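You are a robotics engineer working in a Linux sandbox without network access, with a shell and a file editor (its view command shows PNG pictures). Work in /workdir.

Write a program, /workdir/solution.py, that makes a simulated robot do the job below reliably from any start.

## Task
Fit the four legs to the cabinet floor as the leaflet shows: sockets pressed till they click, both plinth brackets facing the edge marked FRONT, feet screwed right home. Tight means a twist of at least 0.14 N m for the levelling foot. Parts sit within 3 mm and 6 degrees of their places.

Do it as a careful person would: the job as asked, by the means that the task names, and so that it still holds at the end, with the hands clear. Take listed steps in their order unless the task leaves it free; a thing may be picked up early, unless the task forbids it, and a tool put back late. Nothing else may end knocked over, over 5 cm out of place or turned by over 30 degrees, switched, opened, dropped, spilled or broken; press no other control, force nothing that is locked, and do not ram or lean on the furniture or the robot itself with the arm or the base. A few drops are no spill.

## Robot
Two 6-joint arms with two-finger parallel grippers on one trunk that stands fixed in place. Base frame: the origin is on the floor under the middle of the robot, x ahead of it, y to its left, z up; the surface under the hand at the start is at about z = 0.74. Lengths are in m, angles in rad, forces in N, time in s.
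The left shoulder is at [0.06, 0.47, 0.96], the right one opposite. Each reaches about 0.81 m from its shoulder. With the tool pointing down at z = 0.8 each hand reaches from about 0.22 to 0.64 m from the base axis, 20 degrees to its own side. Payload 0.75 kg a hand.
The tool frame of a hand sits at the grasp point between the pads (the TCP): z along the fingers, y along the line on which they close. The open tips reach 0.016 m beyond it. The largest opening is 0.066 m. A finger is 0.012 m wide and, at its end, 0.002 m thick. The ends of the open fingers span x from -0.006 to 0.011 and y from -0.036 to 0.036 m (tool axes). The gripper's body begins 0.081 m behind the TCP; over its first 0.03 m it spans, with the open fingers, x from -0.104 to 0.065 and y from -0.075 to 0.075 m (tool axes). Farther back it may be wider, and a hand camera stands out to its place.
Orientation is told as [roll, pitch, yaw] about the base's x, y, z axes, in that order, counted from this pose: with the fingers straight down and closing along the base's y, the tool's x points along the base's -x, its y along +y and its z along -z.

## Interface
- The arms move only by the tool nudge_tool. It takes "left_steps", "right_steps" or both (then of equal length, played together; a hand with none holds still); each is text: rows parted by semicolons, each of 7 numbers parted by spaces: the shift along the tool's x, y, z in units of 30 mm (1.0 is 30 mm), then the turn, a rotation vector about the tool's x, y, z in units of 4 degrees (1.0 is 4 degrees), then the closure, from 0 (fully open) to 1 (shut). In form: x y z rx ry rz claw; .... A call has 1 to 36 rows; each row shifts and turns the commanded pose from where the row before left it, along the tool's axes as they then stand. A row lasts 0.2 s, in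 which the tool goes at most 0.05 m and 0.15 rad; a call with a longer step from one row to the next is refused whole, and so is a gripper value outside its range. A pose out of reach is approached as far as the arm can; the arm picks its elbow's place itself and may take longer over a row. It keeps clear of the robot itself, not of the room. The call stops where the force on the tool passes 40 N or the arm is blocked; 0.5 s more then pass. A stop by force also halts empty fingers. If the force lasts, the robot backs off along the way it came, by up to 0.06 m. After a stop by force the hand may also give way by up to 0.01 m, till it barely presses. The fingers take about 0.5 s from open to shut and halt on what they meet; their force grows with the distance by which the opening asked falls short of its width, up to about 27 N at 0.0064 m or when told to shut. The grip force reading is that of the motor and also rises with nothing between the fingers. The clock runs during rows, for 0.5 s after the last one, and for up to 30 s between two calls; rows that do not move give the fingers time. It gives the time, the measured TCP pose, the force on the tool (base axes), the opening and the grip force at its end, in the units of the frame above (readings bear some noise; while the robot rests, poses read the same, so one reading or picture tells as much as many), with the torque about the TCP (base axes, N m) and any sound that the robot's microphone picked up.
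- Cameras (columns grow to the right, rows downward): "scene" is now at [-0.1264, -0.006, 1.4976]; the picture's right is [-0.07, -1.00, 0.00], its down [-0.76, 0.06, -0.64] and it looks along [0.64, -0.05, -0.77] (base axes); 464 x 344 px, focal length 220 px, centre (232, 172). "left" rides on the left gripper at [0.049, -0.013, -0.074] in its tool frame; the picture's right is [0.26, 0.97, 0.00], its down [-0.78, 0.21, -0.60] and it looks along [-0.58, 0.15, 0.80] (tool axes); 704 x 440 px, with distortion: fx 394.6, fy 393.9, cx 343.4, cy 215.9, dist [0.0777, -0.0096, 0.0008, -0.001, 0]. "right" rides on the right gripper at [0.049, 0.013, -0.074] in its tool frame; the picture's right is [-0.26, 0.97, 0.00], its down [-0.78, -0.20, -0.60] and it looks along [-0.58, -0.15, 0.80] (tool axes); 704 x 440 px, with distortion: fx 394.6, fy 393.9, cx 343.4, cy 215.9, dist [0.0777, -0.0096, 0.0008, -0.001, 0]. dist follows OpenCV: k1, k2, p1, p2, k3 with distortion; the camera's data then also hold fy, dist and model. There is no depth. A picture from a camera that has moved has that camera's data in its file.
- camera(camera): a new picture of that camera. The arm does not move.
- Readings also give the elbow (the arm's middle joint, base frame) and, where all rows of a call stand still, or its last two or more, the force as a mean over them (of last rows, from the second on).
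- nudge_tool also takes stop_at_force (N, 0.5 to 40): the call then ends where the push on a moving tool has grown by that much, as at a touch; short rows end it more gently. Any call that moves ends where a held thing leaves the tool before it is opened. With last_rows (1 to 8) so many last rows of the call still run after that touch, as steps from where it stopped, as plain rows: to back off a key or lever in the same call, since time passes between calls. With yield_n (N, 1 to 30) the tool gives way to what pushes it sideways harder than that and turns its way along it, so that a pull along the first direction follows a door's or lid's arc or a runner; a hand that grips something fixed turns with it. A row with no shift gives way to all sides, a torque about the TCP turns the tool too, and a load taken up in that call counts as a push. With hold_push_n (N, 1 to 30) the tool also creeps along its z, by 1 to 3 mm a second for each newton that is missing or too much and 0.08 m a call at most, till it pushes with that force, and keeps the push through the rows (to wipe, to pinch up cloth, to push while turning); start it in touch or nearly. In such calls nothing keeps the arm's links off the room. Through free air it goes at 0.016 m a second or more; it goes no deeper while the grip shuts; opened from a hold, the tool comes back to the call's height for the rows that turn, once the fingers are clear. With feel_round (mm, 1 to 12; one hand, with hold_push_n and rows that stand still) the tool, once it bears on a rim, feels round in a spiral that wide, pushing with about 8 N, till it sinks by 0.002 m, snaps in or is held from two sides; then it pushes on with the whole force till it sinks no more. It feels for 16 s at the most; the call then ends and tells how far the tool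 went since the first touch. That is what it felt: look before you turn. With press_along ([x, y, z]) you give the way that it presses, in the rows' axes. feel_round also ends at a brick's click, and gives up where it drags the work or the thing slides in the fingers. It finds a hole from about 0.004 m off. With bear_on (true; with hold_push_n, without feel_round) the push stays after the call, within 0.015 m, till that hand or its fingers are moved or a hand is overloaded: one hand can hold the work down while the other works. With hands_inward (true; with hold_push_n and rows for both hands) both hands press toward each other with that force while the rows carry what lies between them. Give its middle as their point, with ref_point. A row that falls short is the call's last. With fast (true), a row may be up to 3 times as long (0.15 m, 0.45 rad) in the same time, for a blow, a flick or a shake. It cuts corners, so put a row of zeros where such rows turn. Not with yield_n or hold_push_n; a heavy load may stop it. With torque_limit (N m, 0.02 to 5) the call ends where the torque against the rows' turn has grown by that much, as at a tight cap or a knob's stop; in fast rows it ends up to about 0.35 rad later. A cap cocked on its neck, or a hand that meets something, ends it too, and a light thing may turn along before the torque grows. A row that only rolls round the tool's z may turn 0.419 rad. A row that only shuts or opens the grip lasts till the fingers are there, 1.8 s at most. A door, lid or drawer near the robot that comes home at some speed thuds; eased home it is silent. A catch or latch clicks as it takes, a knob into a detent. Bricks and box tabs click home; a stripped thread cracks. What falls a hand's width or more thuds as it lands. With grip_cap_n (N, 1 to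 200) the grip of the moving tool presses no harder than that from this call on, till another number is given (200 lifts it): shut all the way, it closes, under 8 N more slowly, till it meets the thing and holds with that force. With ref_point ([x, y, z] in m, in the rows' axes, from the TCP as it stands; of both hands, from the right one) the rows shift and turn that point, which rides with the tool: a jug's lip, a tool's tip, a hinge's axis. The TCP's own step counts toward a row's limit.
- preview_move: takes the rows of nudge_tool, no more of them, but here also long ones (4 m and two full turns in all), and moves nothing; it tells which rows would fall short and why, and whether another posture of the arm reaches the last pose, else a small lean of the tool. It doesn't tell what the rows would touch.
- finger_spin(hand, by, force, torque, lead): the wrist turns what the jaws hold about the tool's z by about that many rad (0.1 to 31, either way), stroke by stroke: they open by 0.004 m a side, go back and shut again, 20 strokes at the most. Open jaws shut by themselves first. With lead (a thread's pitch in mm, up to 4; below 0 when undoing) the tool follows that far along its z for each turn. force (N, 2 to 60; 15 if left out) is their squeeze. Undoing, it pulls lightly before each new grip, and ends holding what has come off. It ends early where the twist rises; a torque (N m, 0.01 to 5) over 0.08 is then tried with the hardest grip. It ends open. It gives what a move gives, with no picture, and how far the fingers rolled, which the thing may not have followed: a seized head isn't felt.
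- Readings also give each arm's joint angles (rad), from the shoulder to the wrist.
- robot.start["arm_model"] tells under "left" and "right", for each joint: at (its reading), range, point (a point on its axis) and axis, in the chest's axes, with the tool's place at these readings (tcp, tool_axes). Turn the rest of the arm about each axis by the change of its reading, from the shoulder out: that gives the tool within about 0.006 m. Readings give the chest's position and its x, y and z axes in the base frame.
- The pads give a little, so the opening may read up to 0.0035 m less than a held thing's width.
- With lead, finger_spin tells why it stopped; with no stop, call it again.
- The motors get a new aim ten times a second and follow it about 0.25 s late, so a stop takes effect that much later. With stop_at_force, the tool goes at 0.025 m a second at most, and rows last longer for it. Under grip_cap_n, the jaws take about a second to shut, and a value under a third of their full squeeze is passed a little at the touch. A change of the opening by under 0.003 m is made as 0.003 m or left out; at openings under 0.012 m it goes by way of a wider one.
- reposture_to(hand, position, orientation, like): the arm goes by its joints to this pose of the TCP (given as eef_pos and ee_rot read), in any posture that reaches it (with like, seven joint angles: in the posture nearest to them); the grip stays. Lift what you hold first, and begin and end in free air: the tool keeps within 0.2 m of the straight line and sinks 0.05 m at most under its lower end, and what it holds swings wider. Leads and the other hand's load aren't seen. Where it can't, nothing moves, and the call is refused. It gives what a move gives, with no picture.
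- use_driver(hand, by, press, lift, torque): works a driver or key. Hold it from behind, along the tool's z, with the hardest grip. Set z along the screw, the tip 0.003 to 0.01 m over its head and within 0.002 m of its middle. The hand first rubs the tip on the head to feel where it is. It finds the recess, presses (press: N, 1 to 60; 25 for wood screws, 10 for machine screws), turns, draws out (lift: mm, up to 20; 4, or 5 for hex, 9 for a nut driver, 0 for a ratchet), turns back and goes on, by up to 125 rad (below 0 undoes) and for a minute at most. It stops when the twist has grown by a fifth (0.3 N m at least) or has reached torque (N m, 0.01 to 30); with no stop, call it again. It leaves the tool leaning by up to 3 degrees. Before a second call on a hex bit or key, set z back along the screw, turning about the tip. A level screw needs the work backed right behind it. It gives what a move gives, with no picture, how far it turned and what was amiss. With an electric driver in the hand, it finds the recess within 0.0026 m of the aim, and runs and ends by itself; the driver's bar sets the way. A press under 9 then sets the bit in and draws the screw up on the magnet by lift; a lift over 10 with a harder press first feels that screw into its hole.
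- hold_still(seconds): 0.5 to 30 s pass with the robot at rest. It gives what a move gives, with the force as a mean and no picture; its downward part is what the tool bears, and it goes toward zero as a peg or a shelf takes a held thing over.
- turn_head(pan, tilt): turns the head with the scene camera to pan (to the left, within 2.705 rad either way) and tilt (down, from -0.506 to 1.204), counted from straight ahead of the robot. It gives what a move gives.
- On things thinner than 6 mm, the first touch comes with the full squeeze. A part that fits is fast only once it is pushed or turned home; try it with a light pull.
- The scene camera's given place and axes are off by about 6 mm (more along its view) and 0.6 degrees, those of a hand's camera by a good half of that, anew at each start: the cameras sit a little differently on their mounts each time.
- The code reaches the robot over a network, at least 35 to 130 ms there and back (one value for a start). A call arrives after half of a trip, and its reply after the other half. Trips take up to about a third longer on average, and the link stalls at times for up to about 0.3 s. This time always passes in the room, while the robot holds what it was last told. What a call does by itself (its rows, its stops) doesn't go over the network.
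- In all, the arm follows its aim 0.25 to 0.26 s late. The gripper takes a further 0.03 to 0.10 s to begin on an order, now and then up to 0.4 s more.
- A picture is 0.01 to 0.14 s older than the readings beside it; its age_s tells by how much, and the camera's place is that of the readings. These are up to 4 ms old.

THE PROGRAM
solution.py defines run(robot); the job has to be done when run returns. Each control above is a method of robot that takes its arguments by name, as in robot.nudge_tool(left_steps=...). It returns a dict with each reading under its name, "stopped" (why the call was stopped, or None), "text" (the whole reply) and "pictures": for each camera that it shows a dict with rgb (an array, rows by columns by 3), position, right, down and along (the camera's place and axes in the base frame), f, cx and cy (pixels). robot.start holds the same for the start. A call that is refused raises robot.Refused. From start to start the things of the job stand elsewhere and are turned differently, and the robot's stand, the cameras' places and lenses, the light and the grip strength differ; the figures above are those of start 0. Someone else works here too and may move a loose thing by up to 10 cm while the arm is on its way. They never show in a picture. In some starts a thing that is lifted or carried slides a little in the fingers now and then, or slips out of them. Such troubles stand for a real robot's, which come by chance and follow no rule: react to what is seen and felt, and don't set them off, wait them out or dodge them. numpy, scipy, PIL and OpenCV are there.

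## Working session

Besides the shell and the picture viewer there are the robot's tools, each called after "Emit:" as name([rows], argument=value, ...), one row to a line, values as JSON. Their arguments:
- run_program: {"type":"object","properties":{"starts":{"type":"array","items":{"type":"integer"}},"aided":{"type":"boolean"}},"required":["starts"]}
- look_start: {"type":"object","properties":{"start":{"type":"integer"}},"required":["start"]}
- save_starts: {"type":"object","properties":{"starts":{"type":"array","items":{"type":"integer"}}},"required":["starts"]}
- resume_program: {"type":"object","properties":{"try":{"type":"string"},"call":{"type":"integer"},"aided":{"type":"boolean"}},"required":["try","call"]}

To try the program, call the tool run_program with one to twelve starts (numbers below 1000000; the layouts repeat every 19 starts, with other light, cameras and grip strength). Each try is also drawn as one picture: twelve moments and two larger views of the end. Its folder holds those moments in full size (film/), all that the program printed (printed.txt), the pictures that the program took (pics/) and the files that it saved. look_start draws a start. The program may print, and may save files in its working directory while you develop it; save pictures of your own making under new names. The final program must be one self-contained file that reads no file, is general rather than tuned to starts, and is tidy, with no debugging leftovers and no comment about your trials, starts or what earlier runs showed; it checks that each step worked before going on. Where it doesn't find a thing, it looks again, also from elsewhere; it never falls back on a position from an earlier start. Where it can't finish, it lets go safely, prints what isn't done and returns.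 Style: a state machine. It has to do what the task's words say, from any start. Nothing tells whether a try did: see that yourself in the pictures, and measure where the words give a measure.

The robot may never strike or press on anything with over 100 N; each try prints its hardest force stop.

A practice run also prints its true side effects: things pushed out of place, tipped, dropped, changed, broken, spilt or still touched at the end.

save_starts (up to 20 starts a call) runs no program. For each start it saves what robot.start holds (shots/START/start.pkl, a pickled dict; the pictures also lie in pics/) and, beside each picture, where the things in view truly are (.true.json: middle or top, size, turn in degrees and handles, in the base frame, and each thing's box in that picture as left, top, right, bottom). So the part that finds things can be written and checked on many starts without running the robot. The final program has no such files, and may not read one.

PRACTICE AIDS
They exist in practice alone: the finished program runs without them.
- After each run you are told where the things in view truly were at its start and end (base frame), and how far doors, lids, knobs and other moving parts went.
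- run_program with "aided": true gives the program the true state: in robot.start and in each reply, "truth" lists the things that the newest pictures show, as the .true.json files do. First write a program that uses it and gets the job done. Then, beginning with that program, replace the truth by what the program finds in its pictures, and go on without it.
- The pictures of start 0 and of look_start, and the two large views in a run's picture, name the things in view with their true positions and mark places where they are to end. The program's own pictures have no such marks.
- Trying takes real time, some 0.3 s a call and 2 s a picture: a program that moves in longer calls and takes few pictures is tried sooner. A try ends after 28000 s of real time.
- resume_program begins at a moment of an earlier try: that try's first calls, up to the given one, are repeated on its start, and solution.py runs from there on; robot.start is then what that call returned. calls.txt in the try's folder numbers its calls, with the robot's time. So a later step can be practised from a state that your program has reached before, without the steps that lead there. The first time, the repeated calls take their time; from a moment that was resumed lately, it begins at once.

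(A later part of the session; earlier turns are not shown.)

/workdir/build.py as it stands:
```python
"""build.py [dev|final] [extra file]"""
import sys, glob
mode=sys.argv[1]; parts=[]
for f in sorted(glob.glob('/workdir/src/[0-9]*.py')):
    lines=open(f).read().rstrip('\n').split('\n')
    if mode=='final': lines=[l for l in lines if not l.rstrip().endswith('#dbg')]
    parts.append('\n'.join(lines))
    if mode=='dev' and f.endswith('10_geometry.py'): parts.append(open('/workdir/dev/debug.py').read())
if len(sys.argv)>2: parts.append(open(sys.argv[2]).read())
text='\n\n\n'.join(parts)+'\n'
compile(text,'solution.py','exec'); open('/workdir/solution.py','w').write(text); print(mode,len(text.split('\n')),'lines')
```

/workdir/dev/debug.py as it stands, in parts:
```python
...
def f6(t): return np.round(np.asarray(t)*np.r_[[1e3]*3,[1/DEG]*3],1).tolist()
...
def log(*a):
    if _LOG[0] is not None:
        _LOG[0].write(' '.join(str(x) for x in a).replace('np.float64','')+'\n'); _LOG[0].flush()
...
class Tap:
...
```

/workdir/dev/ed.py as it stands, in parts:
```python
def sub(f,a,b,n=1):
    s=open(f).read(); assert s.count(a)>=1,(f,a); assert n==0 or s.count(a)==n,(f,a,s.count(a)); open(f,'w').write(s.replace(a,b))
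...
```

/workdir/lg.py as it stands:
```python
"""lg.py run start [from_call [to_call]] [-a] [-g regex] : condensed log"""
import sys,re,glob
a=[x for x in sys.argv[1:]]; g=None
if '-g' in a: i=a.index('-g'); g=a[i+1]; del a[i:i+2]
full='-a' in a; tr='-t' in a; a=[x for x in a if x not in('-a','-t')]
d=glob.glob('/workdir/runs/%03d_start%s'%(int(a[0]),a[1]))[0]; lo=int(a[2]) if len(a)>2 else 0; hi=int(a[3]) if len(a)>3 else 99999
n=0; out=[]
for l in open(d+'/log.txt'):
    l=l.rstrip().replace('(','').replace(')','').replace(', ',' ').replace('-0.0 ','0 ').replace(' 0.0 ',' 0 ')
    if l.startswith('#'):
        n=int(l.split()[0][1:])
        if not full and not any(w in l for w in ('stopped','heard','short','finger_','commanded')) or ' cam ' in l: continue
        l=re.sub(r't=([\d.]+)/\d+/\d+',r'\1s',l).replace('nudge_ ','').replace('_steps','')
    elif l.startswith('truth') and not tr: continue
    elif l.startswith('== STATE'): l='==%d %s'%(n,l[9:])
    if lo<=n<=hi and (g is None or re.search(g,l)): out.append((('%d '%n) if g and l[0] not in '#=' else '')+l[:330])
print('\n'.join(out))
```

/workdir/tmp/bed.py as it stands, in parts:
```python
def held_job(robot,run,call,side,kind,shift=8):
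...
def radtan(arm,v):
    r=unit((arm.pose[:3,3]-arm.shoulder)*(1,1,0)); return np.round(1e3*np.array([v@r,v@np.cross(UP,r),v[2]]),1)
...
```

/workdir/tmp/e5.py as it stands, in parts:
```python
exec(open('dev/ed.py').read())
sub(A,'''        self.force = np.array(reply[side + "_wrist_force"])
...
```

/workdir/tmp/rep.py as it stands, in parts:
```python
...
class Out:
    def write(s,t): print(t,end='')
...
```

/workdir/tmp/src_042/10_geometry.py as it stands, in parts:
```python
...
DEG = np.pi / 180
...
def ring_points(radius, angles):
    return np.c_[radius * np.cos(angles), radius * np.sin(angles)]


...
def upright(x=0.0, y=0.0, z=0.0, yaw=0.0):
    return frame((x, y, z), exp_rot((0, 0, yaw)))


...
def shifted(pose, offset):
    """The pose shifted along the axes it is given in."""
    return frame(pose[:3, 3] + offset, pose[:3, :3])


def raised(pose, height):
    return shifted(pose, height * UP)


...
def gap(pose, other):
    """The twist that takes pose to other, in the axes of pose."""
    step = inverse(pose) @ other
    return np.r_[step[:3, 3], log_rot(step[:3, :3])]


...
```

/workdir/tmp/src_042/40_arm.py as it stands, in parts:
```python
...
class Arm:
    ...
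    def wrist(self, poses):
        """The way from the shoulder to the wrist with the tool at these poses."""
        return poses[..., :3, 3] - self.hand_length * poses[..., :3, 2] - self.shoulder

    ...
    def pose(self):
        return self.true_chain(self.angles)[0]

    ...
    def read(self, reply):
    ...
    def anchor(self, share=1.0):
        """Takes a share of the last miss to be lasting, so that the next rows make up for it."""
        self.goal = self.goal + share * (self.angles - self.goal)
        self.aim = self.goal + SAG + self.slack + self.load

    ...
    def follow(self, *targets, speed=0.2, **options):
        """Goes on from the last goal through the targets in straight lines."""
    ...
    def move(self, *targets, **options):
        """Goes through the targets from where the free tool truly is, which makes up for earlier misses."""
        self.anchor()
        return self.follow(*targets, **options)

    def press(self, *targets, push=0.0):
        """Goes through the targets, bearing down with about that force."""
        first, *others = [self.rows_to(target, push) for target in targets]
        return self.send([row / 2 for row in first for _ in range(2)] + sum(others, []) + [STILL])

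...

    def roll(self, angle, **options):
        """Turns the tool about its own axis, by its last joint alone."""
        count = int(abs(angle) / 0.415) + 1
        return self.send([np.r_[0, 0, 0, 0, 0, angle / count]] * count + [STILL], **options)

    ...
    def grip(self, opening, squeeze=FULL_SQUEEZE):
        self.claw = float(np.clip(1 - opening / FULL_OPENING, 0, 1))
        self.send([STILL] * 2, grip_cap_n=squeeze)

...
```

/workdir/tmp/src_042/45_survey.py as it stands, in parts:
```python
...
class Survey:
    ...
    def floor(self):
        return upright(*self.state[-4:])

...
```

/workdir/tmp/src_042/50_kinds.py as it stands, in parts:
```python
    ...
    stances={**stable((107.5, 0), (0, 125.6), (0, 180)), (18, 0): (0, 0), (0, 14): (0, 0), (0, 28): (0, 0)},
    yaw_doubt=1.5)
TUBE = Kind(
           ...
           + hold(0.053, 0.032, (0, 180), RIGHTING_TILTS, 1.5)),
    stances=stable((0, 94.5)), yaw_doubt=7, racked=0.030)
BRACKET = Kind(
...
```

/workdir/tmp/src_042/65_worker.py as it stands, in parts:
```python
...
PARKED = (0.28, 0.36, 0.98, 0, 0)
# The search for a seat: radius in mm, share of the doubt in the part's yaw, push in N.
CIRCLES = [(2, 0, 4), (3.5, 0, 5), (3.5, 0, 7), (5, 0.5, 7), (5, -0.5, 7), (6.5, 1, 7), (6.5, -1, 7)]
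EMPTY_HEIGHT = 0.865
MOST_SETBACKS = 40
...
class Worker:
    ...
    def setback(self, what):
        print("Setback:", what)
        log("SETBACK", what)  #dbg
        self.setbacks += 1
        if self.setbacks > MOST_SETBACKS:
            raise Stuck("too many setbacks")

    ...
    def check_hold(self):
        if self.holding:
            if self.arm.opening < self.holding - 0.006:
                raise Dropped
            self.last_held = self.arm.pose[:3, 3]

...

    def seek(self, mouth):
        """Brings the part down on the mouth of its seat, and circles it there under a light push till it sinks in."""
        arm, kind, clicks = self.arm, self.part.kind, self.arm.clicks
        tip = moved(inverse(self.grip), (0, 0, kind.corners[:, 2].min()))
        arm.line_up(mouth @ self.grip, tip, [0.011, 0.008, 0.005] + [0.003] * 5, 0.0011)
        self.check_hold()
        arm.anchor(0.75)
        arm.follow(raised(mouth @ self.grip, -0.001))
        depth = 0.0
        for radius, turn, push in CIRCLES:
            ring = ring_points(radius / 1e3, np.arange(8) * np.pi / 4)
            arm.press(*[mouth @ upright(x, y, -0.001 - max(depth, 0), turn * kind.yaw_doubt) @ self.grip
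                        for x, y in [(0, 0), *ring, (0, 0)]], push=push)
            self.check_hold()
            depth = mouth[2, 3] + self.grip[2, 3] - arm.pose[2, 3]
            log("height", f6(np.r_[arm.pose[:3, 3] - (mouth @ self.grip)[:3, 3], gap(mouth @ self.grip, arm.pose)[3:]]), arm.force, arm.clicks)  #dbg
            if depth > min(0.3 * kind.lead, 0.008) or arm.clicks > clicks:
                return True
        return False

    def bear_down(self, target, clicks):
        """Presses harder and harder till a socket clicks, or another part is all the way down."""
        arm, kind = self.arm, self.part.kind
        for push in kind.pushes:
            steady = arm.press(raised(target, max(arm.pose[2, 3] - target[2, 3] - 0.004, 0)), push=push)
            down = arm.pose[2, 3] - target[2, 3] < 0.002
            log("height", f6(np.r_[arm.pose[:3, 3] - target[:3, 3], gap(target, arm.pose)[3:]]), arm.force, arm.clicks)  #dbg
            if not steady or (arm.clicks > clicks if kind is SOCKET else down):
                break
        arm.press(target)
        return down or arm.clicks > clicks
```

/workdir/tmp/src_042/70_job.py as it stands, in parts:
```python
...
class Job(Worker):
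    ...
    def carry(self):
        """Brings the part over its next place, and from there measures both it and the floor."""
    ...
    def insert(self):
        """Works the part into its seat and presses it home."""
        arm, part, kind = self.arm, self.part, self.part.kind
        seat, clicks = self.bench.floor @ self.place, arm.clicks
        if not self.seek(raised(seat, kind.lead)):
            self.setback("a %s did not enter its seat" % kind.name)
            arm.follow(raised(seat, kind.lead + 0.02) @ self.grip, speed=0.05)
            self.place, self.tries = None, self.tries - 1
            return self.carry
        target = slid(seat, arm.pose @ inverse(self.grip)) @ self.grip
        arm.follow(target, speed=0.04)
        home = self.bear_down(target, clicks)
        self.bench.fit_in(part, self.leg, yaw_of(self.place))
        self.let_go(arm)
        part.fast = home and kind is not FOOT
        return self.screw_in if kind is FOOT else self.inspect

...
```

Emit:
resume_program(try="043_start112", call=99)

```text
start 112: the program ran to its end; ended at 529 s after 382 calls; force stops 0; side effects: cl socket2 is still touched; cl socket2 does not stay where it was left; picture: runs/050_start112/film.png
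truly, at the start (base frame, m): cabinet floor middle [0.549, -0.035, 0.749], turned -92.0 degrees; leg tube middle [0.467, -0.308, 0.788], turned -99.0 degrees; leg tube middle [0.541, -0.32, 0.788], turned -99.0 degrees; leg tube middle [0.615, -0.332, 0.788], turned -99.0 degrees; leg tube middle [0.689, -0.343, 0.788], turned -99.0 degrees; plinth bracket middle [0.712, 0.277, 0.748], turned -70.0 degrees; plinth bracket middle [0.672, 0.404, 0.748], turned -117.0 degrees; leg socket middle [0.459, 0.222, 0.76], turned -98.0 degrees; levelling foot middle [0.454, -0.391, 0.767], turned -99.0 degrees; leg socket middle [0.455, 0.336, 0.76], turned -87.0 degrees; levelling foot middle [0.528, -0.403, 0.767], turned -99.0 degrees; leg socket middle [0.575, 0.227, 0.76], turned -107.0 degrees; levelling foot middle [0.602, -0.414, 0.767], turned -99.0 degrees; leg socket middle [0.569, 0.336, 0.76], turned -78.0 degrees; levelling foot middle [0.676, -0.426, 0.767], turned -99.0 degrees; leg rack middle [0.572, -0.367, 0.754], turned -99.0 degrees
truly, at the end (base frame, m): cabinet floor middle [0.548, -0.034, 0.749], turned -91.0 degrees; leg tube middle [0.467, -0.308, 0.788], turned -99.0 degrees; leg tube middle [0.541, -0.32, 0.788], turned -99.0 degrees; leg tube middle [0.615, -0.332, 0.788], turned -99.0 degrees; plinth bracket middle [0.712, 0.277, 0.748], turned -70.0 degrees; plinth bracket middle [0.672, 0.404, 0.748], turned -117.0 degrees; leg socket middle [0.467, 0.103, 0.768], turned -91.0 degrees; levelling foot middle [0.454, -0.391, 0.767], turned -99.0 degrees; leg socket middle [0.455, 0.336, 0.76], turned -87.0 degrees; levelling foot middle [0.528, -0.403, 0.767], turned -99.0 degrees; leg socket middle [0.46, -0.167, 0.788], turned -91.0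 degrees; levelling foot middle [0.602, -0.414, 0.767], turned -99.0 degrees; leg socket middle [0.569, 0.336, 0.76], turned -78.0 degrees; leg rack middle [0.572, -0.367, 0.754], turned -99.0 degrees; cabinet leg leaflet middle [0.852, -0.033, 0.873], turned -85.0 degrees
```

```bash
cd /workdir && python3 lg.py 50 112 -g "^T (m40)|RES" | cut -c1-150
```

```text
105 T m40 [1.6 1.3 4.9] [3.8 0.9 8.8] [2.4 0.3 2.4] [2.2 0.  1.8] [ 0.9 -1.   1.2] [ 0.9 -1.   1.2]
136 T m40 [-1.1 -0.6 -1.3] [ 0.6 -0.6  3.1] [-0.6  0.6 -1.2] [-0.9  0.3 -0.8] [-2.1  0.3 -2.1] [-2.1  0.3 -2.1]
166 T m40 [-2.5 -0.2 -2. ] [0.5 0.3 1.9] [-0.2  1.2 -0.9] [ 0.   0.7 -0.5] [-0.4  0.7 -0.7] [-0.4  0.7 -0.7]
200 T m40 [-0.3 -0.7  1.5] [-0.5 -0.7  3.7] [-2.5 -0.6 -1.1] [-2.2 -0.9 -1.2] [-2.3 -0.6 -0.6] [-2.3 -0.6 -0.6]
230 T m40 [-3.9  0.4 -3.8] [-3.3  0.1  0.9] [-2.4 -0.2 -2. ] [-2.7 -0.3 -2.7] [ 0.3  0.3 -0.9] [ 0.3  0.3 -0.9]
260 T m40 [-3.5  1.1 -3.2] [-0.6  0.6  2.2] [-1.3  0.7 -1.5] [ 0.   0.3 -1.1] [ 0.7 -0.9  0.1] [ 0.7 -0.9  0.1]
294 T m40 [3.1 0.  5.1] [ 4.3 -0.3  8. ] [-0.5  0.4 -0.1] [ 0.6 -0.8  1. ] [ 1.7 -1.3  1.9] [ 1.7 -1.3  1.9]
324 T m40 [ 1.7 -0.6 -1. ] [ 1.5 -0.2  2.1] [ 1.7 -0.1  0. ] [0.4 0.8 0.8] [-1.3 -0.3 -1.1] [-1.3 -0.3 -1.1]
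356 T m40 [ 2.2 -1.5  1.3] [ 0.9 -1.5  3.4] [ 1.1 -1.7  0.4] [-0.4 -0.5 -1.3] [-1.4 -0.1 -1. ] [-1.4 -0.1 -1. ]
388 T m40 [0.7 0.9 3.6] [2.  0.5 6.5] [-1.7  0.7 -0.2] [-1.   0.5 -0. ] [-1.5  0.5 -1.2] [-1.5  0.5 -1.2]
419 T m40 [-4.2  0.3 -4.2] [-2.  -0.   0.4] [-2.7 -0.2 -1.7] [-2.6 -0.1 -0.8] [-3.3 -0.2 -2. ] [-3.3 -0.2 -2. ]
449 T m40 [-2.7 -1.3 -1.3] [-1.3 -1.6  2.4] [-0.2 -1.2 -0.8] [ 0.5 -0.5  0.5] [-3.8  1.  -2.4] [-3.8  1.  -2.4]
468 RES now mean [ 0.31 -0.07  0.92  7.5 ] rms [1.23 0.74 1.59 7.67]
468 RES m40 mean [-1.04 -0.13 -0.73  5.  ] rms [1.94 0.7  1.43 5.  ]
468 RES m25 mean [-0.06 -0.33 -0.13  5.  ] rms [1.57 0.96 1.15 5.  ]
468 RES l40 mean [ 0.82 -0.23  0.32  7.  ] rms [1.64 0.66 1.01 7.  ]
468 RES l30 mean [ 0.08 -0.17  0.02  7.  ] rms [1.14 0.67 1.29 7.  ]
```

```bash
cd /workdir && cat dev/ed.py; python3 - <<'EOF'
exec(open('dev/ed.py').read())
sub(W,'''# The search for a seat: radius in mm, share of the doubt in the part's yaw, push in N.
CIRCLES = [(2, 0, 4), (3.5, 0, 5), (3.5, 0, 7), (5, 0.5, 7), (5, -0.5, 7), (6.5, 1, 7), (6.5, -1, 7)]
''','''# The search for a seat: bearings of the spots round it, from the arm's own, and the circles that are made
# on each spot, as radius in mm, share of the doubt in the part's yaw and push in N.
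BEARINGS = np.array([90, -90, 30, -150, 150, -30]) * DEG
CIRCLES = [(2, 0, 4), (3.5, 0, 5), (3.5, 0, 7), (3.5, 1, 7), (3.5, -1, 7)]
''')
s=open(W).read()
a=s.index('    def seek(self, mouth):'); b=s.index('    def bear_down')
s=s[:a]+'''    def seek(self, mouth, radius):
        """Tries the part on the mouth of its seat, then on spots round that, and tells whether it went in.
        It is lifted from spot to spot, as the arm is too soft to drag it sideways."""
        outward = self.arm.wrist(mouth @ self.grip)
        spots = [(0, 0), *ring_points(radius, np.arctan2(outward[1], outward[0]) + BEARINGS)]
        return any(self.work_in(shifted(mouth, (x, y, 0))) for x, y in spots)

    def work_in(self, mouth):
        """Brings the part down on a spot, and circles it there under a light push till it sinks in."""
        arm, kind, clicks = self.arm, self.part.kind, self.arm.clicks
        arm.land(raised(mouth @ self.grip, -0.001))
        self.check_hold()
        depth = 0.0
        for radius, turn, push in CIRCLES:
            ring = ring_points(radius / 1e3, np.arange(8) * np.pi / 4)
            arm.press(*[mouth @ upright(x, y, -0.001 - max(depth, 0), turn * kind.yaw_doubt) @ self.grip
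                        for x, y in [(0, 0), *ring, (0, 0)]], push=push)
            self.check_hold()
            depth = mouth[2, 3] + self.grip[2, 3] - arm.pose[2, 3]
            log("height", f6(np.r_[arm.pose[:3, 3] - (mouth @ self.grip)[:3, 3], gap(mouth @ self.grip, arm.pose)[3:]]), arm.force, arm.clicks)  #dbg
            if depth > min(0.3 * kind.lead, 0.008) or arm.clicks > clicks:
                return True
        arm.follow(raised(mouth @ self.grip, 0.02), speed=0.05)
        return False

'''+s[b:]
open(W,'w').write(s)
sub(A,'''    def roll(self, angle, **options):''','''    def land(self, target):
        """Comes down on the target without ever turning back, which would leave the joints' friction in doubt."""
        self.follow(raised(target, 0.015))
        for height in (0.012, 0.009, 0.0065, 0.004, 0):
            self.anchor(0.35)
            log("land", np.round((self.pose[:3, 3] - target[:3, 3]) * 1e3, 1))  #dbg
            self.follow(raised(target, height))
        log("landed", np.round((self.pose[:3, 3] - target[:3, 3]) * 1e3, 1))  #dbg

    def roll(self, angle, **options):''')
sub(J,'''        if not self.seek(raised(seat, kind.lead)):
            self.setback("a %s did not enter its seat" % kind.name)
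            arm.follow(raised(seat, kind.lead + 0.02) @ self.grip, speed=0.05)
''','''        if not self.seek(raised(seat, kind.lead), 0.002 if self.tries > 1 else 0.0035):
            self.setback("a %s did not enter its seat" % kind.name)
''')
sub(K,'yaw_doubt=1.5','yaw_doubt=1.2'); sub(K,'yaw_doubt=7','yaw_doubt=5.5')
EOF
cat > tmp/b1.py <<'EOF'
exec(open('/workdir/tmp/bed.py').read())
def run(robot):
    robot=Tap(robot); job=held_job(robot,*BED); arm,kind=job.arm,job.part.kind; rng=np.random.default_rng(5)
    for rep in range(14):
        assert job.carry()==job.insert
        e=rng.normal(size=2)*0.0012*(rep>3); mouth=shifted(raised(job.bench.floor@job.place,kind.lead),(*e,0)); n0=_N[0]
        ok=job.seek(mouth,0.002); log('RES',radtan(arm,np.r_[e,0]),ok,_N[0]-n0)
        if ok: arm.press(arm.pose); arm.move(raised(arm.pose,0.03),speed=0.05)
EOF
(echo "BED=('044_start112',365,'left',BRACKET,15)"; cat tmp/b1.py) > tmp/b2.py; python3 build.py dev tmp/b2.py
```

```text
def sub(f,a,b,n=1):
    s=open(f).read(); assert s.count(a)>=1,(f,a); assert n==0 or s.count(a)==n,(f,a,s.count(a)); open(f,'w').write(s.replace(a,b))
def cut(f,a,b,new):
    s=open(f).read(); i=s.index(a); j=s.index(b,i) if b else len(s); open(f,'w').write(s[:i]+new+s[j:])
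G='src/10_geometry.py'; M='src/22_models.py'; V='src/30_vision.py'; A='src/40_arm.py'; K='src/50_kinds.py'; P='src/55_planner.py'; S='src/58_strays.py'; B='src/60_bench.py'; W='src/65_worker.py'; J='src/70_job.py'; D='dev/debug.py'
dev 2387 lines
```

Emit:
resume_program(try="043_start112", call=489)

```text
start 112: the program ran to its end; ended at 1361 s after 288 calls; force stops 0; side effects: cl clip1 is still touched; picture: runs/051_start112/film.png
truly, at the start (base frame, m): cabinet floor middle [0.549, -0.035, 0.749], turned -92.0 degrees; leg tube middle [0.467, -0.308, 0.788], turned -99.0 degrees; leg tube middle [0.541, -0.32, 0.788], turned -99.0 degrees; leg tube middle [0.615, -0.332, 0.788], turned -99.0 degrees; leg tube middle [0.689, -0.343, 0.788], turned -99.0 degrees; plinth bracket middle [0.712, 0.277, 0.748], turned -70.0 degrees; plinth bracket middle [0.672, 0.404, 0.748], turned -117.0 degrees; leg socket middle [0.459, 0.222, 0.76], turned -98.0 degrees; levelling foot middle [0.454, -0.391, 0.767], turned -99.0 degrees; leg socket middle [0.455, 0.336, 0.76], turned -87.0 degrees; levelling foot middle [0.528, -0.403, 0.767], turned -99.0 degrees; leg socket middle [0.575, 0.227, 0.76], turned -107.0 degrees; levelling foot middle [0.602, -0.414, 0.767], turned -99.0 degrees; leg socket middle [0.569, 0.336, 0.76], turned -78.0 degrees; levelling foot middle [0.676, -0.426, 0.767], turned -99.0 degrees; leg rack middle [0.572, -0.367, 0.754], turned -99.0 degrees
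truly, at the end (base frame, m): cabinet floor middle [0.408, 0.005, 0.749], turned -92.0 degrees; leg tube middle [0.319, -0.127, 0.807], turned -92.0 degrees; leg tube middle [0.488, -0.133, 0.807], turned -92.0 degrees; leg tube middle [0.328, 0.143, 0.807], turned -92.0 degrees; leg tube middle [0.498, 0.138, 0.806], turned -2.0 degrees; plinth bracket middle [0.313, 0.149, 0.873], turned -92.0 degrees; leg socket middle [0.328, 0.143, 0.768], turned -92.0 degrees; levelling foot middle [0.454, -0.391, 0.767], turned -99.0 degrees; leg socket middle [0.498, 0.138, 0.767], turned -92.0 degrees; levelling foot middle [0.528, -0.403, 0.767], turned -99.0 degrees; leg socket middle [0.319, -0.127, 0.768], turned -92.0 degrees; levelling foot middle [0.602, -0.414, 0.767], turned -99.0 degrees; leg socket middle [0.489, -0.132, 0.768], turned -92.0 degrees; levelling foot middle [0.676, -0.426, 0.767], turned -99.0 degrees; leg rack middle [0.572, -0.367, 0.754], turned -99.0 degrees
```

```bash
cd /workdir && python3 lg.py 51 112 -g "landed|RES|sight|SETB" | cut -c1-100; (echo "BED=('044_start112',86,'right',SOCKET)"; cat tmp/b1.py) > tmp/b2.py; python3 build.py dev tmp/b2.py
```

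```text
368 sight left 0.99 171 [-3.1 2.1 0.8 0 -0.1 0.1]
375 landed [-0.6 -1.   1.6]
387 landed [ 2.  -1.   1.6]
399 landed [-0.  -0.5  0.2]
411 landed [ 1.8 -1.1  1.6]
414 RES [0. 0. 0.] True 45
418 sight left 0.98 182 [0.0 0.3 -0.2 0 0 0.0]
425 landed [ 0.1  1.2 -1.4]
427 RES [0. 0. 0.] True 8
431 sight left 0.99 174 [0 -0.2 0.1 0 0 -0.0]
438 landed [ 1.  -0.6  0.2]
439 RES [0. 0. 0.] True 7
443 sight left 0.99 171 [0.0 0.1 -0.3 0 0 -0.0]
450 landed [ 0.2 -0.   0.3]
451 RES [0. 0. 0.] True 7
455 sight left 0.99 178 [-0.1 0 0 0.0 0 0.0]
462 landed [ 0.  -0.9 -0.4]
463 RES [-0.9  1.9  0. ] True 7
467 sight left 0.99 176 [0.1 0 0.1 0 0 -0.0]
474 landed [ 0.  -1.3  1.3]
477 RES [ 1.4 -0.7  0. ] True 9
481 sight left 0.99 175 [0.1 0.1 0.1 0 0 -0.0]
488 landed [-0.1 -0.9  0.4]
490 RES [-2.2  0.3  0. ] True 8
494 sight left 0.99 179 [0 -0.1 0 0 0 0.0]
501 landed [ 0.4 -0.9  0.6]
513 landed [ 0.3  0.4 -0.3]
514 RES [ 1.8 -1.1  0. ] True 19
518 sight left 0.99 174 [-0.1 0.2 -0.1 0 0 0.0]
525 landed [ 0.8 -0.  -0.1]
527 RES [ 1. -1.  0.] True 8
531 sight left 0.98 179 [0.1 -0.1 0.1 0 0 -0.0]
538 landed [ 0.2 -1.5  1.1]
550 landed [ 0.6 -1.1 -0. ]
552 RES [-0. -1.  0.] True 20
556 sight left 0.98 172 [0.1 0 0.0 0 0 0.0]
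563 landed [ 0.6 -1.3  1.2]
565 RES [-1.1 -0.2  0. ] True 8
569 sight left 0.99 171 [0.1 0 0.1 0 0 -0.0]
576 landed [ 0.6 -1.9  1.2]
588 landed [ 0.1 -0.7  1.2]
589 RES [ 0.5 -0.5  0. ] True 19
593 sight left 0.99 178 [0.1 -0.4 0 0 0 0.0]
600 landed [ 0.  -0.3  0.4]
602 RES [-0.5  1.   0. ] True 8
606 sight left 0.99 175 [-0.2 0.3 0.2 0 0 0.0]
613 landed [ 1.  -1.3  1.5]
625 landed [-0.2  0.4 -0. ]
637 landed [ 0.5 -1.5  0.9]
649 landed [ 0.2 -0.3  1.7]
651 RES [-1.  -1.7  0. ] True 44
dev 2387 lines
```

Emit:
resume_program(try="043_start112", call=99)

```text
start 112: the program ran to its end; ended at 550 s after 254 calls; force stops 0; side effects: cl socket2 is still touched; picture: runs/052_start112/film.png
truly, at the start (base frame, m): cabinet floor middle [0.549, -0.035, 0.749], turned -92.0 degrees; leg tube middle [0.467, -0.308, 0.788], turned -99.0 degrees; leg tube middle [0.541, -0.32, 0.788], turned -99.0 degrees; leg tube middle [0.615, -0.332, 0.788], turned -99.0 degrees; leg tube middle [0.689, -0.343, 0.788], turned -99.0 degrees; plinth bracket middle [0.712, 0.277, 0.748], turned -70.0 degrees; plinth bracket middle [0.672, 0.404, 0.748], turned -117.0 degrees; leg socket middle [0.459, 0.222, 0.76], turned -98.0 degrees; levelling foot middle [0.454, -0.391, 0.767], turned -99.0 degrees; leg socket middle [0.455, 0.336, 0.76], turned -87.0 degrees; levelling foot middle [0.528, -0.403, 0.767], turned -99.0 degrees; leg socket middle [0.575, 0.227, 0.76], turned -107.0 degrees; levelling foot middle [0.602, -0.414, 0.767], turned -99.0 degrees; leg socket middle [0.569, 0.336, 0.76], turned -78.0 degrees; levelling foot middle [0.676, -0.426, 0.767], turned -99.0 degrees; leg rack middle [0.572, -0.367, 0.754], turned -99.0 degrees
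truly, at the end (base frame, m): cabinet floor middle [0.538, -0.044, 0.749], turned -92.0 degrees; leg tube middle [0.467, -0.308, 0.788], turned -99.0 degrees; leg tube middle [0.541, -0.32, 0.788], turned -99.0 degrees; leg tube middle [0.615, -0.332, 0.788], turned -99.0 degrees; plinth bracket middle [0.712, 0.277, 0.748], turned -70.0 degrees; plinth bracket middle [0.672, 0.404, 0.748], turned -117.0 degrees; leg socket middle [0.459, 0.094, 0.768], turned -92.0 degrees; levelling foot middle [0.454, -0.391, 0.767], turned -99.0 degrees; leg socket middle [0.455, 0.336, 0.76], turned -87.0 degrees; levelling foot middle [0.528, -0.403, 0.767], turned -99.0 degrees; leg socket middle [0.448, -0.175, 0.8], turned -92.0 degrees; levelling foot middle [0.602, -0.414, 0.767], turned -99.0 degrees; leg socket middle [0.569, 0.336, 0.76], turned -78.0 degrees; leg rack middle [0.572, -0.367, 0.754], turned -99.0 degrees; cabinet leg leaflet middle [0.852, -0.033, 0.873], turned -85.0 degrees
```

```bash
cd /workdir && python3 lg.py 52 112 -g "landed|RES|sight|SETB" | cut -c1-100
```

```text
89 sight right 0.95 143 [0.5 0.1 -0.1 0.1 0.1 0.0]
96 landed [0.6 0.8 1.7]
98 RES [0. 0. 0.] True 8
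102 sight right 0.93 91 [-1.3 -0.5 0.4 0.1 0 0.1]
109 landed [ 0.7 -0.5  0.1]
121 landed [ 0.7 -0.1  0.1]
122 RES [0. 0. 0.] True 19
126 sight right 0.93 90 [-0.9 -1.1 0 0.1 0 -0.1]
133 landed [ 0.6 -0.1  1.2]
135 RES [0. 0. 0.] True 8
139 sight right 0.97 104 [-1.2 -0.9 0.2 0.1 0 -0.0]
146 landed [0.8 0.8 2. ]
151 RES [0. 0. 0.] True 11
155 sight right 0.91 63 [-0.9 -2.0 0.2 0 0 -0.2]
162 landed [0.8 0.9 1.9]
163 RES [1.9 1.  0. ] True 7
167 sight right 0.98 84 [-0.3 0.1 0.2 0 0.0 0.0]
174 landed [-0.2  0.1  1.1]
186 landed [0.6 0.2 0.6]
187 RES [-0.6 -1.4  0. ] True 19
191 sight right 0.98 85 [-0.8 -0.8 0.2 0 0.1 -0.1]
198 landed [1.  1.1 0.3]
199 RES [0.2 2.2 0. ] True 7
203 sight right 0.98 89 [-0.1 -0.2 0.1 0 0.0 -0.0]
210 landed [-1.  -0.   0.6]
222 landed [ 0.4  0.3 -0.2]
227 RES [-1.1 -1.8  0. ] True 23
231 sight right 0.98 79 [-0.7 -1.9 0.1 0 0.0 -0.2]
238 landed [ 0.6 -0.4  0.5]
250 landed [-1.6 -1.   0. ]
252 RES [-0.9 -1.   0. ] True 20
256 sight right 0.98 81 [-1.1 -2.0 0.2 0.1 0 -0.2]
263 landed [0.5 0.8 0.5]
264 RES [-1. -0.  0.] True 7
268 sight right 0.98 84 [-0.5 -0.3 0.3 0.1 0 -0.0]
275 landed [0.8 0.3 0.9]
276 RES [-0.3  1.   0. ] True 7
280 sight right 0.98 82 [-0.5 0.1 0.1 0.1 0 0.1]
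287 landed [-0.2 -0.   1.1]
299 landed [1.5 0.6 1. ]
300 RES [-0.5 -0.5  0. ] True 19
304 sight right 0.98 82 [-0.2 0 0.0 0.1 0 -0.0]
311 landed [0.6 0.7 0.5]
312 RES [1.  0.5 0. ] True 7
316 sight right 0.98 83 [-0.1 0 -0.2 0 0.0 0.1]
323 landed [-0.1 -0.5  0.1]
335 landed [0.8 1.9 1.7]
338 RES [-1.8  0.9  0. ] True 21
```

```bash
cd /workdir && ls src dev tmp | head -100 && wc -l src/*.py && cat src/70_job.py
```

```text
dev:
__pycache__
debug.py
ed.py
lib.py
long.py
old.py
parts.py
seek2.py
seeks.py
strays.py
sysid.py
u.py
unused.py
x0.py
xp.py

src:
00_head.py
10_geometry.py
20_shapes.py
22_models.py
30_vision.py
40_arm.py
45_survey.py
50_kinds.py
55_planner.py
58_strays.py
60_bench.py
65_worker.py
70_job.py

tmp:
a.py
all.png
b.py
b1.py
b2.py
bed.py
body.py
br.py
c.py
c1.py
c2.py
cal.py
caldata.pkl
chaos.py
e1.py
e2.py
e3.py
e4.py
e4a.py
e5.py
e5a.py
f.py
f2.py
f3.py
fingerfit.pkl
ft.py
g1.py
h1.py
h2.py
held_tubes.pkl
id1.py
id2.py
id3.py
id4.py
id5.py
id6.py
j.py
j1.py
lay.py
m.png
m1.py
m2.png
m2.py
p1.py
p2.py
q.py
rep.py
rs.py
rsa.py
s.py
s0.png
s2.py
scan.py
sk.py
solution_final_043.py
sq.py
src_037
src_038
src_042
src_old
sv.pkl
t.py
t1.py
t2.py
t3.py
t4.py
t6.py
    12 src/00_head.py
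   134 src/10_geometry.py
    86 src/20_shapes.py
   128 src/22_models.py
   284 src/30_vision.py
   264 src/40_arm.py
    65 src/45_survey.py
   160 src/50_kinds.py
   146 src/55_planner.py
    67 src/58_strays.py
   270 src/60_bench.py
   277 src/65_worker.py
   359 src/70_job.py
  2252 total
# ----------------------------------------------------------------------------
# The job, as a state machine: each state is a method that returns the next one
# ----------------------------------------------------------------------------

STROKE, LIGHT_SQUEEZE, TIGHT = 4.1, 8, 0.25
MOST_CHOICES = 90


class Job(Worker):
    """place is the held part's goal in the floor's frame, and leg that goal's leg, if it is a seat.
    tries is how often the part may yet be tried there before it is set down and taken anew.
    drawn tells whether the floor has been drawn nearer from its origin, and trouble where a part was lost."""

    def __init__(self, robot):
        super().__init__(robot)
        self.origin = self.place = self.leg = None
        self.drawn = False
        self.trouble, self.failed_grips = [], []
        self.choices = self.tries = 0

    def run(self):
        state = self.survey
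        state = getattr(self, "first", state)  #dbg
        while state:
            checkpoint(self, state)  #dbg
            try:
                state = state()
            except Dropped:
                state = self.recover
            except (Stuck, self.robot.Refused) as reason:
                print("Stopping:", reason)
                log(traceback.format_exc())  #dbg
                state = None if state == self.withdraw else self.withdraw
        undone = ["%s of the %s leg" % (kind.name, name) for kind in KINDS for leg, name in zip(kind.legs, LEG_NAMES)
                  if not (self.bench and self.bench.done(kind, leg))]
        print("Not done: " + ", ".join(undone) if undone else "All four legs are fitted.")

    # Finding things

    def survey(self):
        """Finds the floor with the head camera, then calibrates each arm on it."""
        for arm in self.arms:
            arm.move(view_for(arm, PARKED))
        picture, floor = self.overview()
        self.bench = bench = Bench(Survey(self.arms, floor), find_leaflet(picture), find_table_edge(picture, floor))
        for arm in self.arms:
            mounted, seen = False, 0
            for view in FLOOR_VIEWS:
                arm.move(view_for(arm, view, frame(bench.floor[:3, 3])))
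                mounted = mounted or arm.find_mount()
                picture = arm.look()
                seen += bench.sight_floor(arm, picture)
                if view is FLOOR_VIEWS[0]:
                    bench.balance(arm, picture)
            self.park(arm)
            if not mounted or seen < len(FLOOR_VIEWS) - 1:
                self.setback("the %s hand's camera did not find the floor or its fingers" % arm.side)
                return self.survey
        self.origin = bench.floor
        return self.take_stock

    def take_stock(self):
        """Finds the parts where they are laid out."""
        for arm in self.arms:
            for view in STOCK_VIEWS:
                if self.bench.missing():
                    self.travel(arm, view_for(arm, view))
                    self.bench.take_stock(arm.look())
        return self.search

    def search(self):
        """Looks for missing parts: first where the trouble was, then all over the table. Whatever
        has the colour of one and is not accounted for gets a look from three sides."""
        bench, studied = self.bench, []

        def remoteness(spot):
            return min((np.linalg.norm(spot[:2] - at[:2]) for at in self.trouble), default=0)

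        spots = sorted(np.mgrid[bench.edge + 0.05:0.82:0.14, -0.42:0.43:0.14].reshape(2, -1).T, key=remoteness)
        looks = [(spot, yaw) for yaw in (0, 40, -40) for spot in self.trouble]
        for view in looks + [(spot, yaw) for yaw in (0, 30) for spot in spots]:
            if not bench.missing():
                return self.choose
            picture = self.look_at(*view)
            if not self.trouble:
                bench.take_stock(picture)
            for kind in bench.missing():
                for spot in sorted(bench.clue(picture, kind).spots(), key=remoteness):
                    fresh = all(np.linalg.norm(spot - other) > 0.04 for other in studied)
                    if fresh and kind in bench.missing() and np.linalg.norm(spot[:2] - view[0][:2]) < 0.16:
                        studied.append(spot)
                        bench.find_stray([self.look_at(spot, yaw) for yaw in (-45, 0, 45)], kind, spot)
        raise Stuck("not found: " + ", ".join(kind.name for kind in bench.missing()))

    def recover(self):
        """Opens the hand that has lost its part, and goes looking for that."""
        self.holding = None
        self.trouble = [self.arm.pose[:3, 3], self.last_held]
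        self.setback("a %s slipped out" % self.part.kind.name)
        self.arm.grip(FULL_OPENING)
        return self.search

    # Moving parts

    def choose(self):
        """Takes the steps in the leaflet's order, each with the part, hand and grip that come easiest."""
        bench, self.choices = self.bench, self.choices + 1
        if self.choices > MOST_CHOICES:
            raise Stuck("the job makes no headway")
        self.part = next((part for part in bench.parts if part.leg and not part.fast), None)
        if self.part:
            return self.screw_in if self.part.kind is FOOT else self.press_home
        kind = next((kind for kind in KINDS if bench.open_legs(kind)), None)
        if kind is None:
            return self.square_brackets
        if not self.ready_legs(kind):
            return self.slide_floor
        parts = bench.loose(kind)
        in_the_way = [part for part in parts if part.leaning or bench.on_floor(part.pose)]
        routes = self.routes(kind, parts, in_the_way)
        ways = [(*routes.take(bench, part, self.failed_grips), part) for part in parts]
        cost, self.arm, self.grip, self.part = min(
            ways, key=lambda way: way[0] + 15 * apart(way[3].pose, bench.floor) - 100 * (way[3] in in_the_way))
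        log("chosen", kind.name, self.arm.side, round(cost, 1), xyz(self.part.pose), "tilt", round(np.arccos(-self.grip[2, 2]) / DEG), "tool", round(np.arccos(-(self.part.pose @ self.grip)[2, 2]) / DEG))  #dbg
        if cost == np.inf:
            raise Stuck("no way to take a " + kind.name)
        return self.pick

    def pick(self):
        """Finds the part again from just above it, takes it and lifts it clear."""
        arm, part, bench = self.arm, self.part, self.bench
        unsure = part.kind is TUBE and not part.racked
        if unsure and part.erect:
            unsure = not (self.find_tenon(part) or bench.on_floor(part.pose))
        self.tries = 0 if unsure else 2
        for _ in range(3):
            expected = part.pose
            self.travel(arm, self.viewpoint(part))
            if not bench.confirm(arm.look(), part):
                return self.lose(part, "a %s is not where it was" % part.kind.name)
            if apart(expected, part.pose) < 0.01:
                break
        tool = part.pose @ self.grip[None]
        if strain(arm, tool) + bench.crowding(part, tool, [part.kind.width(self.grip)]) == np.inf:
            self.setback("a %s needs another grip" % part.kind.name)
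            return self.choose
        if not self.close_on(arm, part):
            self.failed_grips.append(part.pose @ self.grip)
            return self.lose(part, "the fingers did not get hold of a " + part.kind.name)
        self.grip = nudged(self.grip, gap(part.pose @ self.grip, arm.pose) * (1, 0, 1, 0, 1, 0))
        bench.known.remove(part)
        self.holding, self.last_held, self.place = arm.opening, part.middle, None
        arm.move(raised(arm.pose, 0.012 + part.racked * STEM_LENGTH), speed=0.06)
        self.check_hold()
        self.measure_grip(arm.look())
        return self.carry

    def carry(self):
        """Brings the part over its next place, and from there measures both it and the floor."""
        arm, kind, bench = self.arm, self.part.kind, self.bench
        for _ in range(5):
            if self.place is None or not self.feasible():
                cost, self.place, self.leg = self.routes(kind, [self.part]).put(arm, self.grip, self.tries == 0)
                log("place", round(cost, 1), self.leg, xyz(self.place), "tool", round(np.arccos(-(self.place @ self.grip)[2, 2]) / DEG))  #dbg
                if cost == np.inf:
                    break
            sees_floor = (self.place @ self.grip)[2, 2] < -np.cos(30 * DEG)
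            self.travel(arm, self.lookout(self.above_place(), self.place) if sees_floor else self.above_place())
            picture, floor = arm.look(), bench.floor
            self.measure_grip(picture)
            if sees_floor and not self.track_floor(arm, self.past_part(picture)):
                continue
            if apart(floor, bench.floor) < 0.01 and self.feasible():
                self.travel(arm, self.above_place())
                return self.insert if self.leg else self.set_down
        self.setback("a %s cannot be put anywhere as it is held" % kind.name)
        self.failed_grips.append(self.part.pose @ self.grip)
        return self.put_back

    def put_back(self):
        """Brings the part back over the spot that it was taken from."""
        self.place, self.leg = inverse(self.bench.floor) @ self.part.pose, None
        self.travel(self.arm, raised(self.above_place(), self.part.racked * STEM_LENGTH))
        return self.set_down

    def set_down(self):
        """Stands the part down, for the other hand or for another grip."""
        arm, part, place = self.arm, self.part, self.bench.floor @ self.place
        arm.line_up(place @ self.grip, inverse(self.grip)[:3, 3], (0.010, 0.006, 0.003, 0.003), 0.0025)
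        self.check_hold()
        arm.press(raised(place @ self.grip, -0.004))
        log("down", f6(gap(place, arm.pose @ inverse(self.grip))), arm.force)  #dbg
        pose = part.kind.settled(slid(place, arm.pose @ inverse(self.grip)))
        racked, leaning = (flag and apart(place, part.pose) < 0.004 for flag in (part.racked, part.leaning))
        self.bench.known.append(Part(part.kind, pose, racked, leaning, merit=1.0))
        self.let_go(arm)
        return self.choose

    def slide_floor(self):
        """Slides the floor by its front legs with both hands: nearer for the work on the back legs, then back."""
        bench, nearer = self.bench, not self.drawn
        goal = bench.work_place(self.arms, LEGS if nearer else FRONT_LEGS, self.origin)
        handles = [bench.fitted(TUBE, leg) or bench.fitted(SOCKET, leg) for leg in FRONT_LEGS]
        if distance_to_go(bench.floor, goal) > 0.015 and all(map(self.take_hold, handles, self.arms)):
            floor = bench.floor
            holds = {arm: inverse(floor) @ arm.pose for arm in self.arms}
            shares = np.linspace(0, 1, int(distance_to_go(floor, goal) / 0.007) + 3)[1:]
            move_together({arm: [raised(blend(floor, goal, share) @ hold, -0.002) for share in shares]
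                           for arm, hold in holds.items()})
            bench.survey.loosen(5, 2, blend(*(arm.pose @ inverse(hold) for arm, hold in holds.items()), 0.5))
            log("slid", xyz(goal), xyz(bench.floor))  #dbg
        for arm in self.arms:
            if arm.claw > 0:
                self.let_go(arm)
        self.drawn = nearer and distance_to_go(bench.floor, goal) < 0.025
        if nearer and not self.drawn:
            self.setback("the floor did not come along")
        return self.choose

    # Fitting parts

    def insert(self):
        """Works the part into its seat and presses it home."""
        arm, part, kind = self.arm, self.part, self.part.kind
        seat, clicks = self.bench.floor @ self.place, arm.clicks
        if not self.seek(raised(seat, kind.lead), 0.002 if self.tries > 1 else 0.0035):
            self.setback("a %s did not enter its seat" % kind.name)
            self.place, self.tries = None, self.tries - 1
            return self.carry
        target = slid(seat, arm.pose @ inverse(self.grip)) @ self.grip
        arm.follow(target, speed=0.04)
        home = self.bear_down(target, clicks)
        self.bench.fit_in(part, self.leg, yaw_of(self.place))
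        self.let_go(arm)
        part.fast = home and kind is not FOOT
        return self.screw_in if kind is FOOT else self.inspect

    def inspect(self):
        """Looks whether the part that was worked on is all the way down in its seat."""
        part, kind = self.part, self.part.kind
        off = self.side_view(part)
        if off is None or off[2] > kind.mouth - 0.3 * kind.lead:
            return self.lose(part, "a %s is not in its seat" % kind.name)
        part.proud = off[2] * (off[2] > 0.003)
        part.fast = part.fast and part.proud == 0
        if not part.fast:
            self.setback("a %s is not right home" % kind.name)
        return self.choose

    def press_home(self):
        """Takes a part that is not yet home anew, and presses it again."""
        part = self.part
        if self.take_hold(part):
            part.fast = self.bear_down(self.bench.floor @ part.place @ self.grip, self.arm.clicks)
            part.proud = 0.0
            self.let_go(self.arm)
        return self.inspect

    def screw_in(self):
        """Runs a foot down nearly all of its thread, in long strokes with a light grip."""
        foot = self.part
        if not self.take_hold(foot, squeeze=LIGHT_SQUEEZE):
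            return self.inspect
        arm, start, room = self.arm, self.grip @ upright(yaw=-STROKE / 2), STROKE / 2
        while True:
            turn = np.clip((foot.proud - 0.001) / THREAD_PITCH * 2 * np.pi, 0, room)
            free = arm.roll(turn, torque_limit=0.15)
            foot.proud -= turn * THREAD_PITCH / (2 * np.pi)
            log("stroke", round(turn, 2), free, f6(gap(self.bench.placed(foot).pose @ start, arm.pose)))  #dbg
            arm.grip(FULL_OPENING)
            if not free or foot.proud < 0.0012:
                return self.tighten
            arm.centre_on(self.bench.placed(foot).pose @ start)
            arm.grip(0, LIGHT_SQUEEZE)
            room = STROKE

    def tighten(self):
        """Turns the foot on, with the hand centred anew each time, till it has twice withstood the torque."""
        foot, arm, stops = self.part, self.arm, 0
        for _ in range(8):
            arm.centre_on(raised(self.bench.floor @ foot.place @ self.grip, 0.002))
            reply = self.robot.finger_spin(hand=arm.side, by=2, force=15, torque=TIGHT, lead=1e3 * THREAD_PITCH)
            arm.read(reply)
            log("spun", f6(gap(self.bench.floor @ foot.place @ self.grip, arm.pose)))  #dbg
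            arm.grip(FULL_OPENING)
            stops = stops + 1 if "twist" in (reply["stopped"] or "") else 0
            if stops == 2:
                break
        foot.fast, foot.proud = stops == 2, 0.0
        self.let_go(arm)
        return self.inspect

    def square_brackets(self):
        """The brackets turn freely on their tubes: two fingertips on the plate set each square to the front."""
        plate = tool_at((BRACKET.corners[:, 0].min(), 0, 0.007), 0, 30 * DEG) @ frame(-FINGERTIP)
        for arm, leg in zip(self.arms, FRONT_LEGS):
            bracket = self.bench.fitted(BRACKET, leg)
            for tries_left in range(4, -1, -1):
                off = self.side_view(bracket)
                bracket.fast = off is not None and abs(off[5]) < (2 if tries_left > 1 else 4) * DEG
                if bracket.fast or not tries_left:
                    break
                touch, ahead = self.bench.placed(bracket).pose @ plate, self.bench.floor[:3, 0]
                arm.grip(0.034)
                for distance in (0.03, 0.02, 0.014):
                    arm.move(shifted(touch, -distance * ahead))
                arm.follow(shifted(touch, 0.004 * ahead), speed=0.02)
                log("squared", f6(gap(touch, arm.pose)), arm.force)  #dbg
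                arm.follow(shifted(touch, -0.02 * ahead), speed=0.04)
                arm.grip(FULL_OPENING)
        return self.withdraw

    def withdraw(self):
        """Puts back what is still held, and takes both hands clear."""
        self.setbacks = 0
        if self.holding:
            self.put_back()
            self.set_down()
        for arm in self.arms:
            if arm.claw > 0:
                self.let_go(arm)
        for arm in self.arms if self.bench else []:
            self.park(arm)

    # What the states go by

    def ready_legs(self, kind):
        """The open legs to work on as the floor now lies; the front feet go in once it is back in its place."""
        front_ready = not (self.drawn and kind is FOOT)
        return [leg for leg in self.bench.open_legs(kind) if (front_ready if leg in FRONT_LEGS else self.drawn)]

    def routes(self, kind, parts, without=()):
        bench = self.bench
        terrain = bench.terrain(parts=[part for part in bench.parts if part not in without])
        toppled = not all(part.erect for part in parts)
        return Routes(self.arms, terrain, bench.edge, kind, bench.floor, self.ready_legs(kind), toppled)

    def above_place(self):
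        return raised(self.bench.floor @ self.place @ self.grip, 0.02 + (self.part.kind.lead if self.leg else 0))

    def feasible(self):
        cost = effort(self.arm, self.bench.floor @ self.place @ self.grip[None], self.bench.terrain())[0]
        return cost + (self.part.kind.misfit(self.grip) if self.leg else 0) < np.inf

    def lose(self, part, why):
        """Gives up what was known of a part that is not as expected, and gives the state that finds it again."""
        self.setback(why)
        if part.racked:
            self.trouble = []
            self.bench.forget_rack()
            return self.take_stock
        self.trouble = [part.middle]
        self.bench.known.remove(part)
        return self.search


def run(robot):
    robot = Tap(robot)  #dbg
    Job(robot).run()
```

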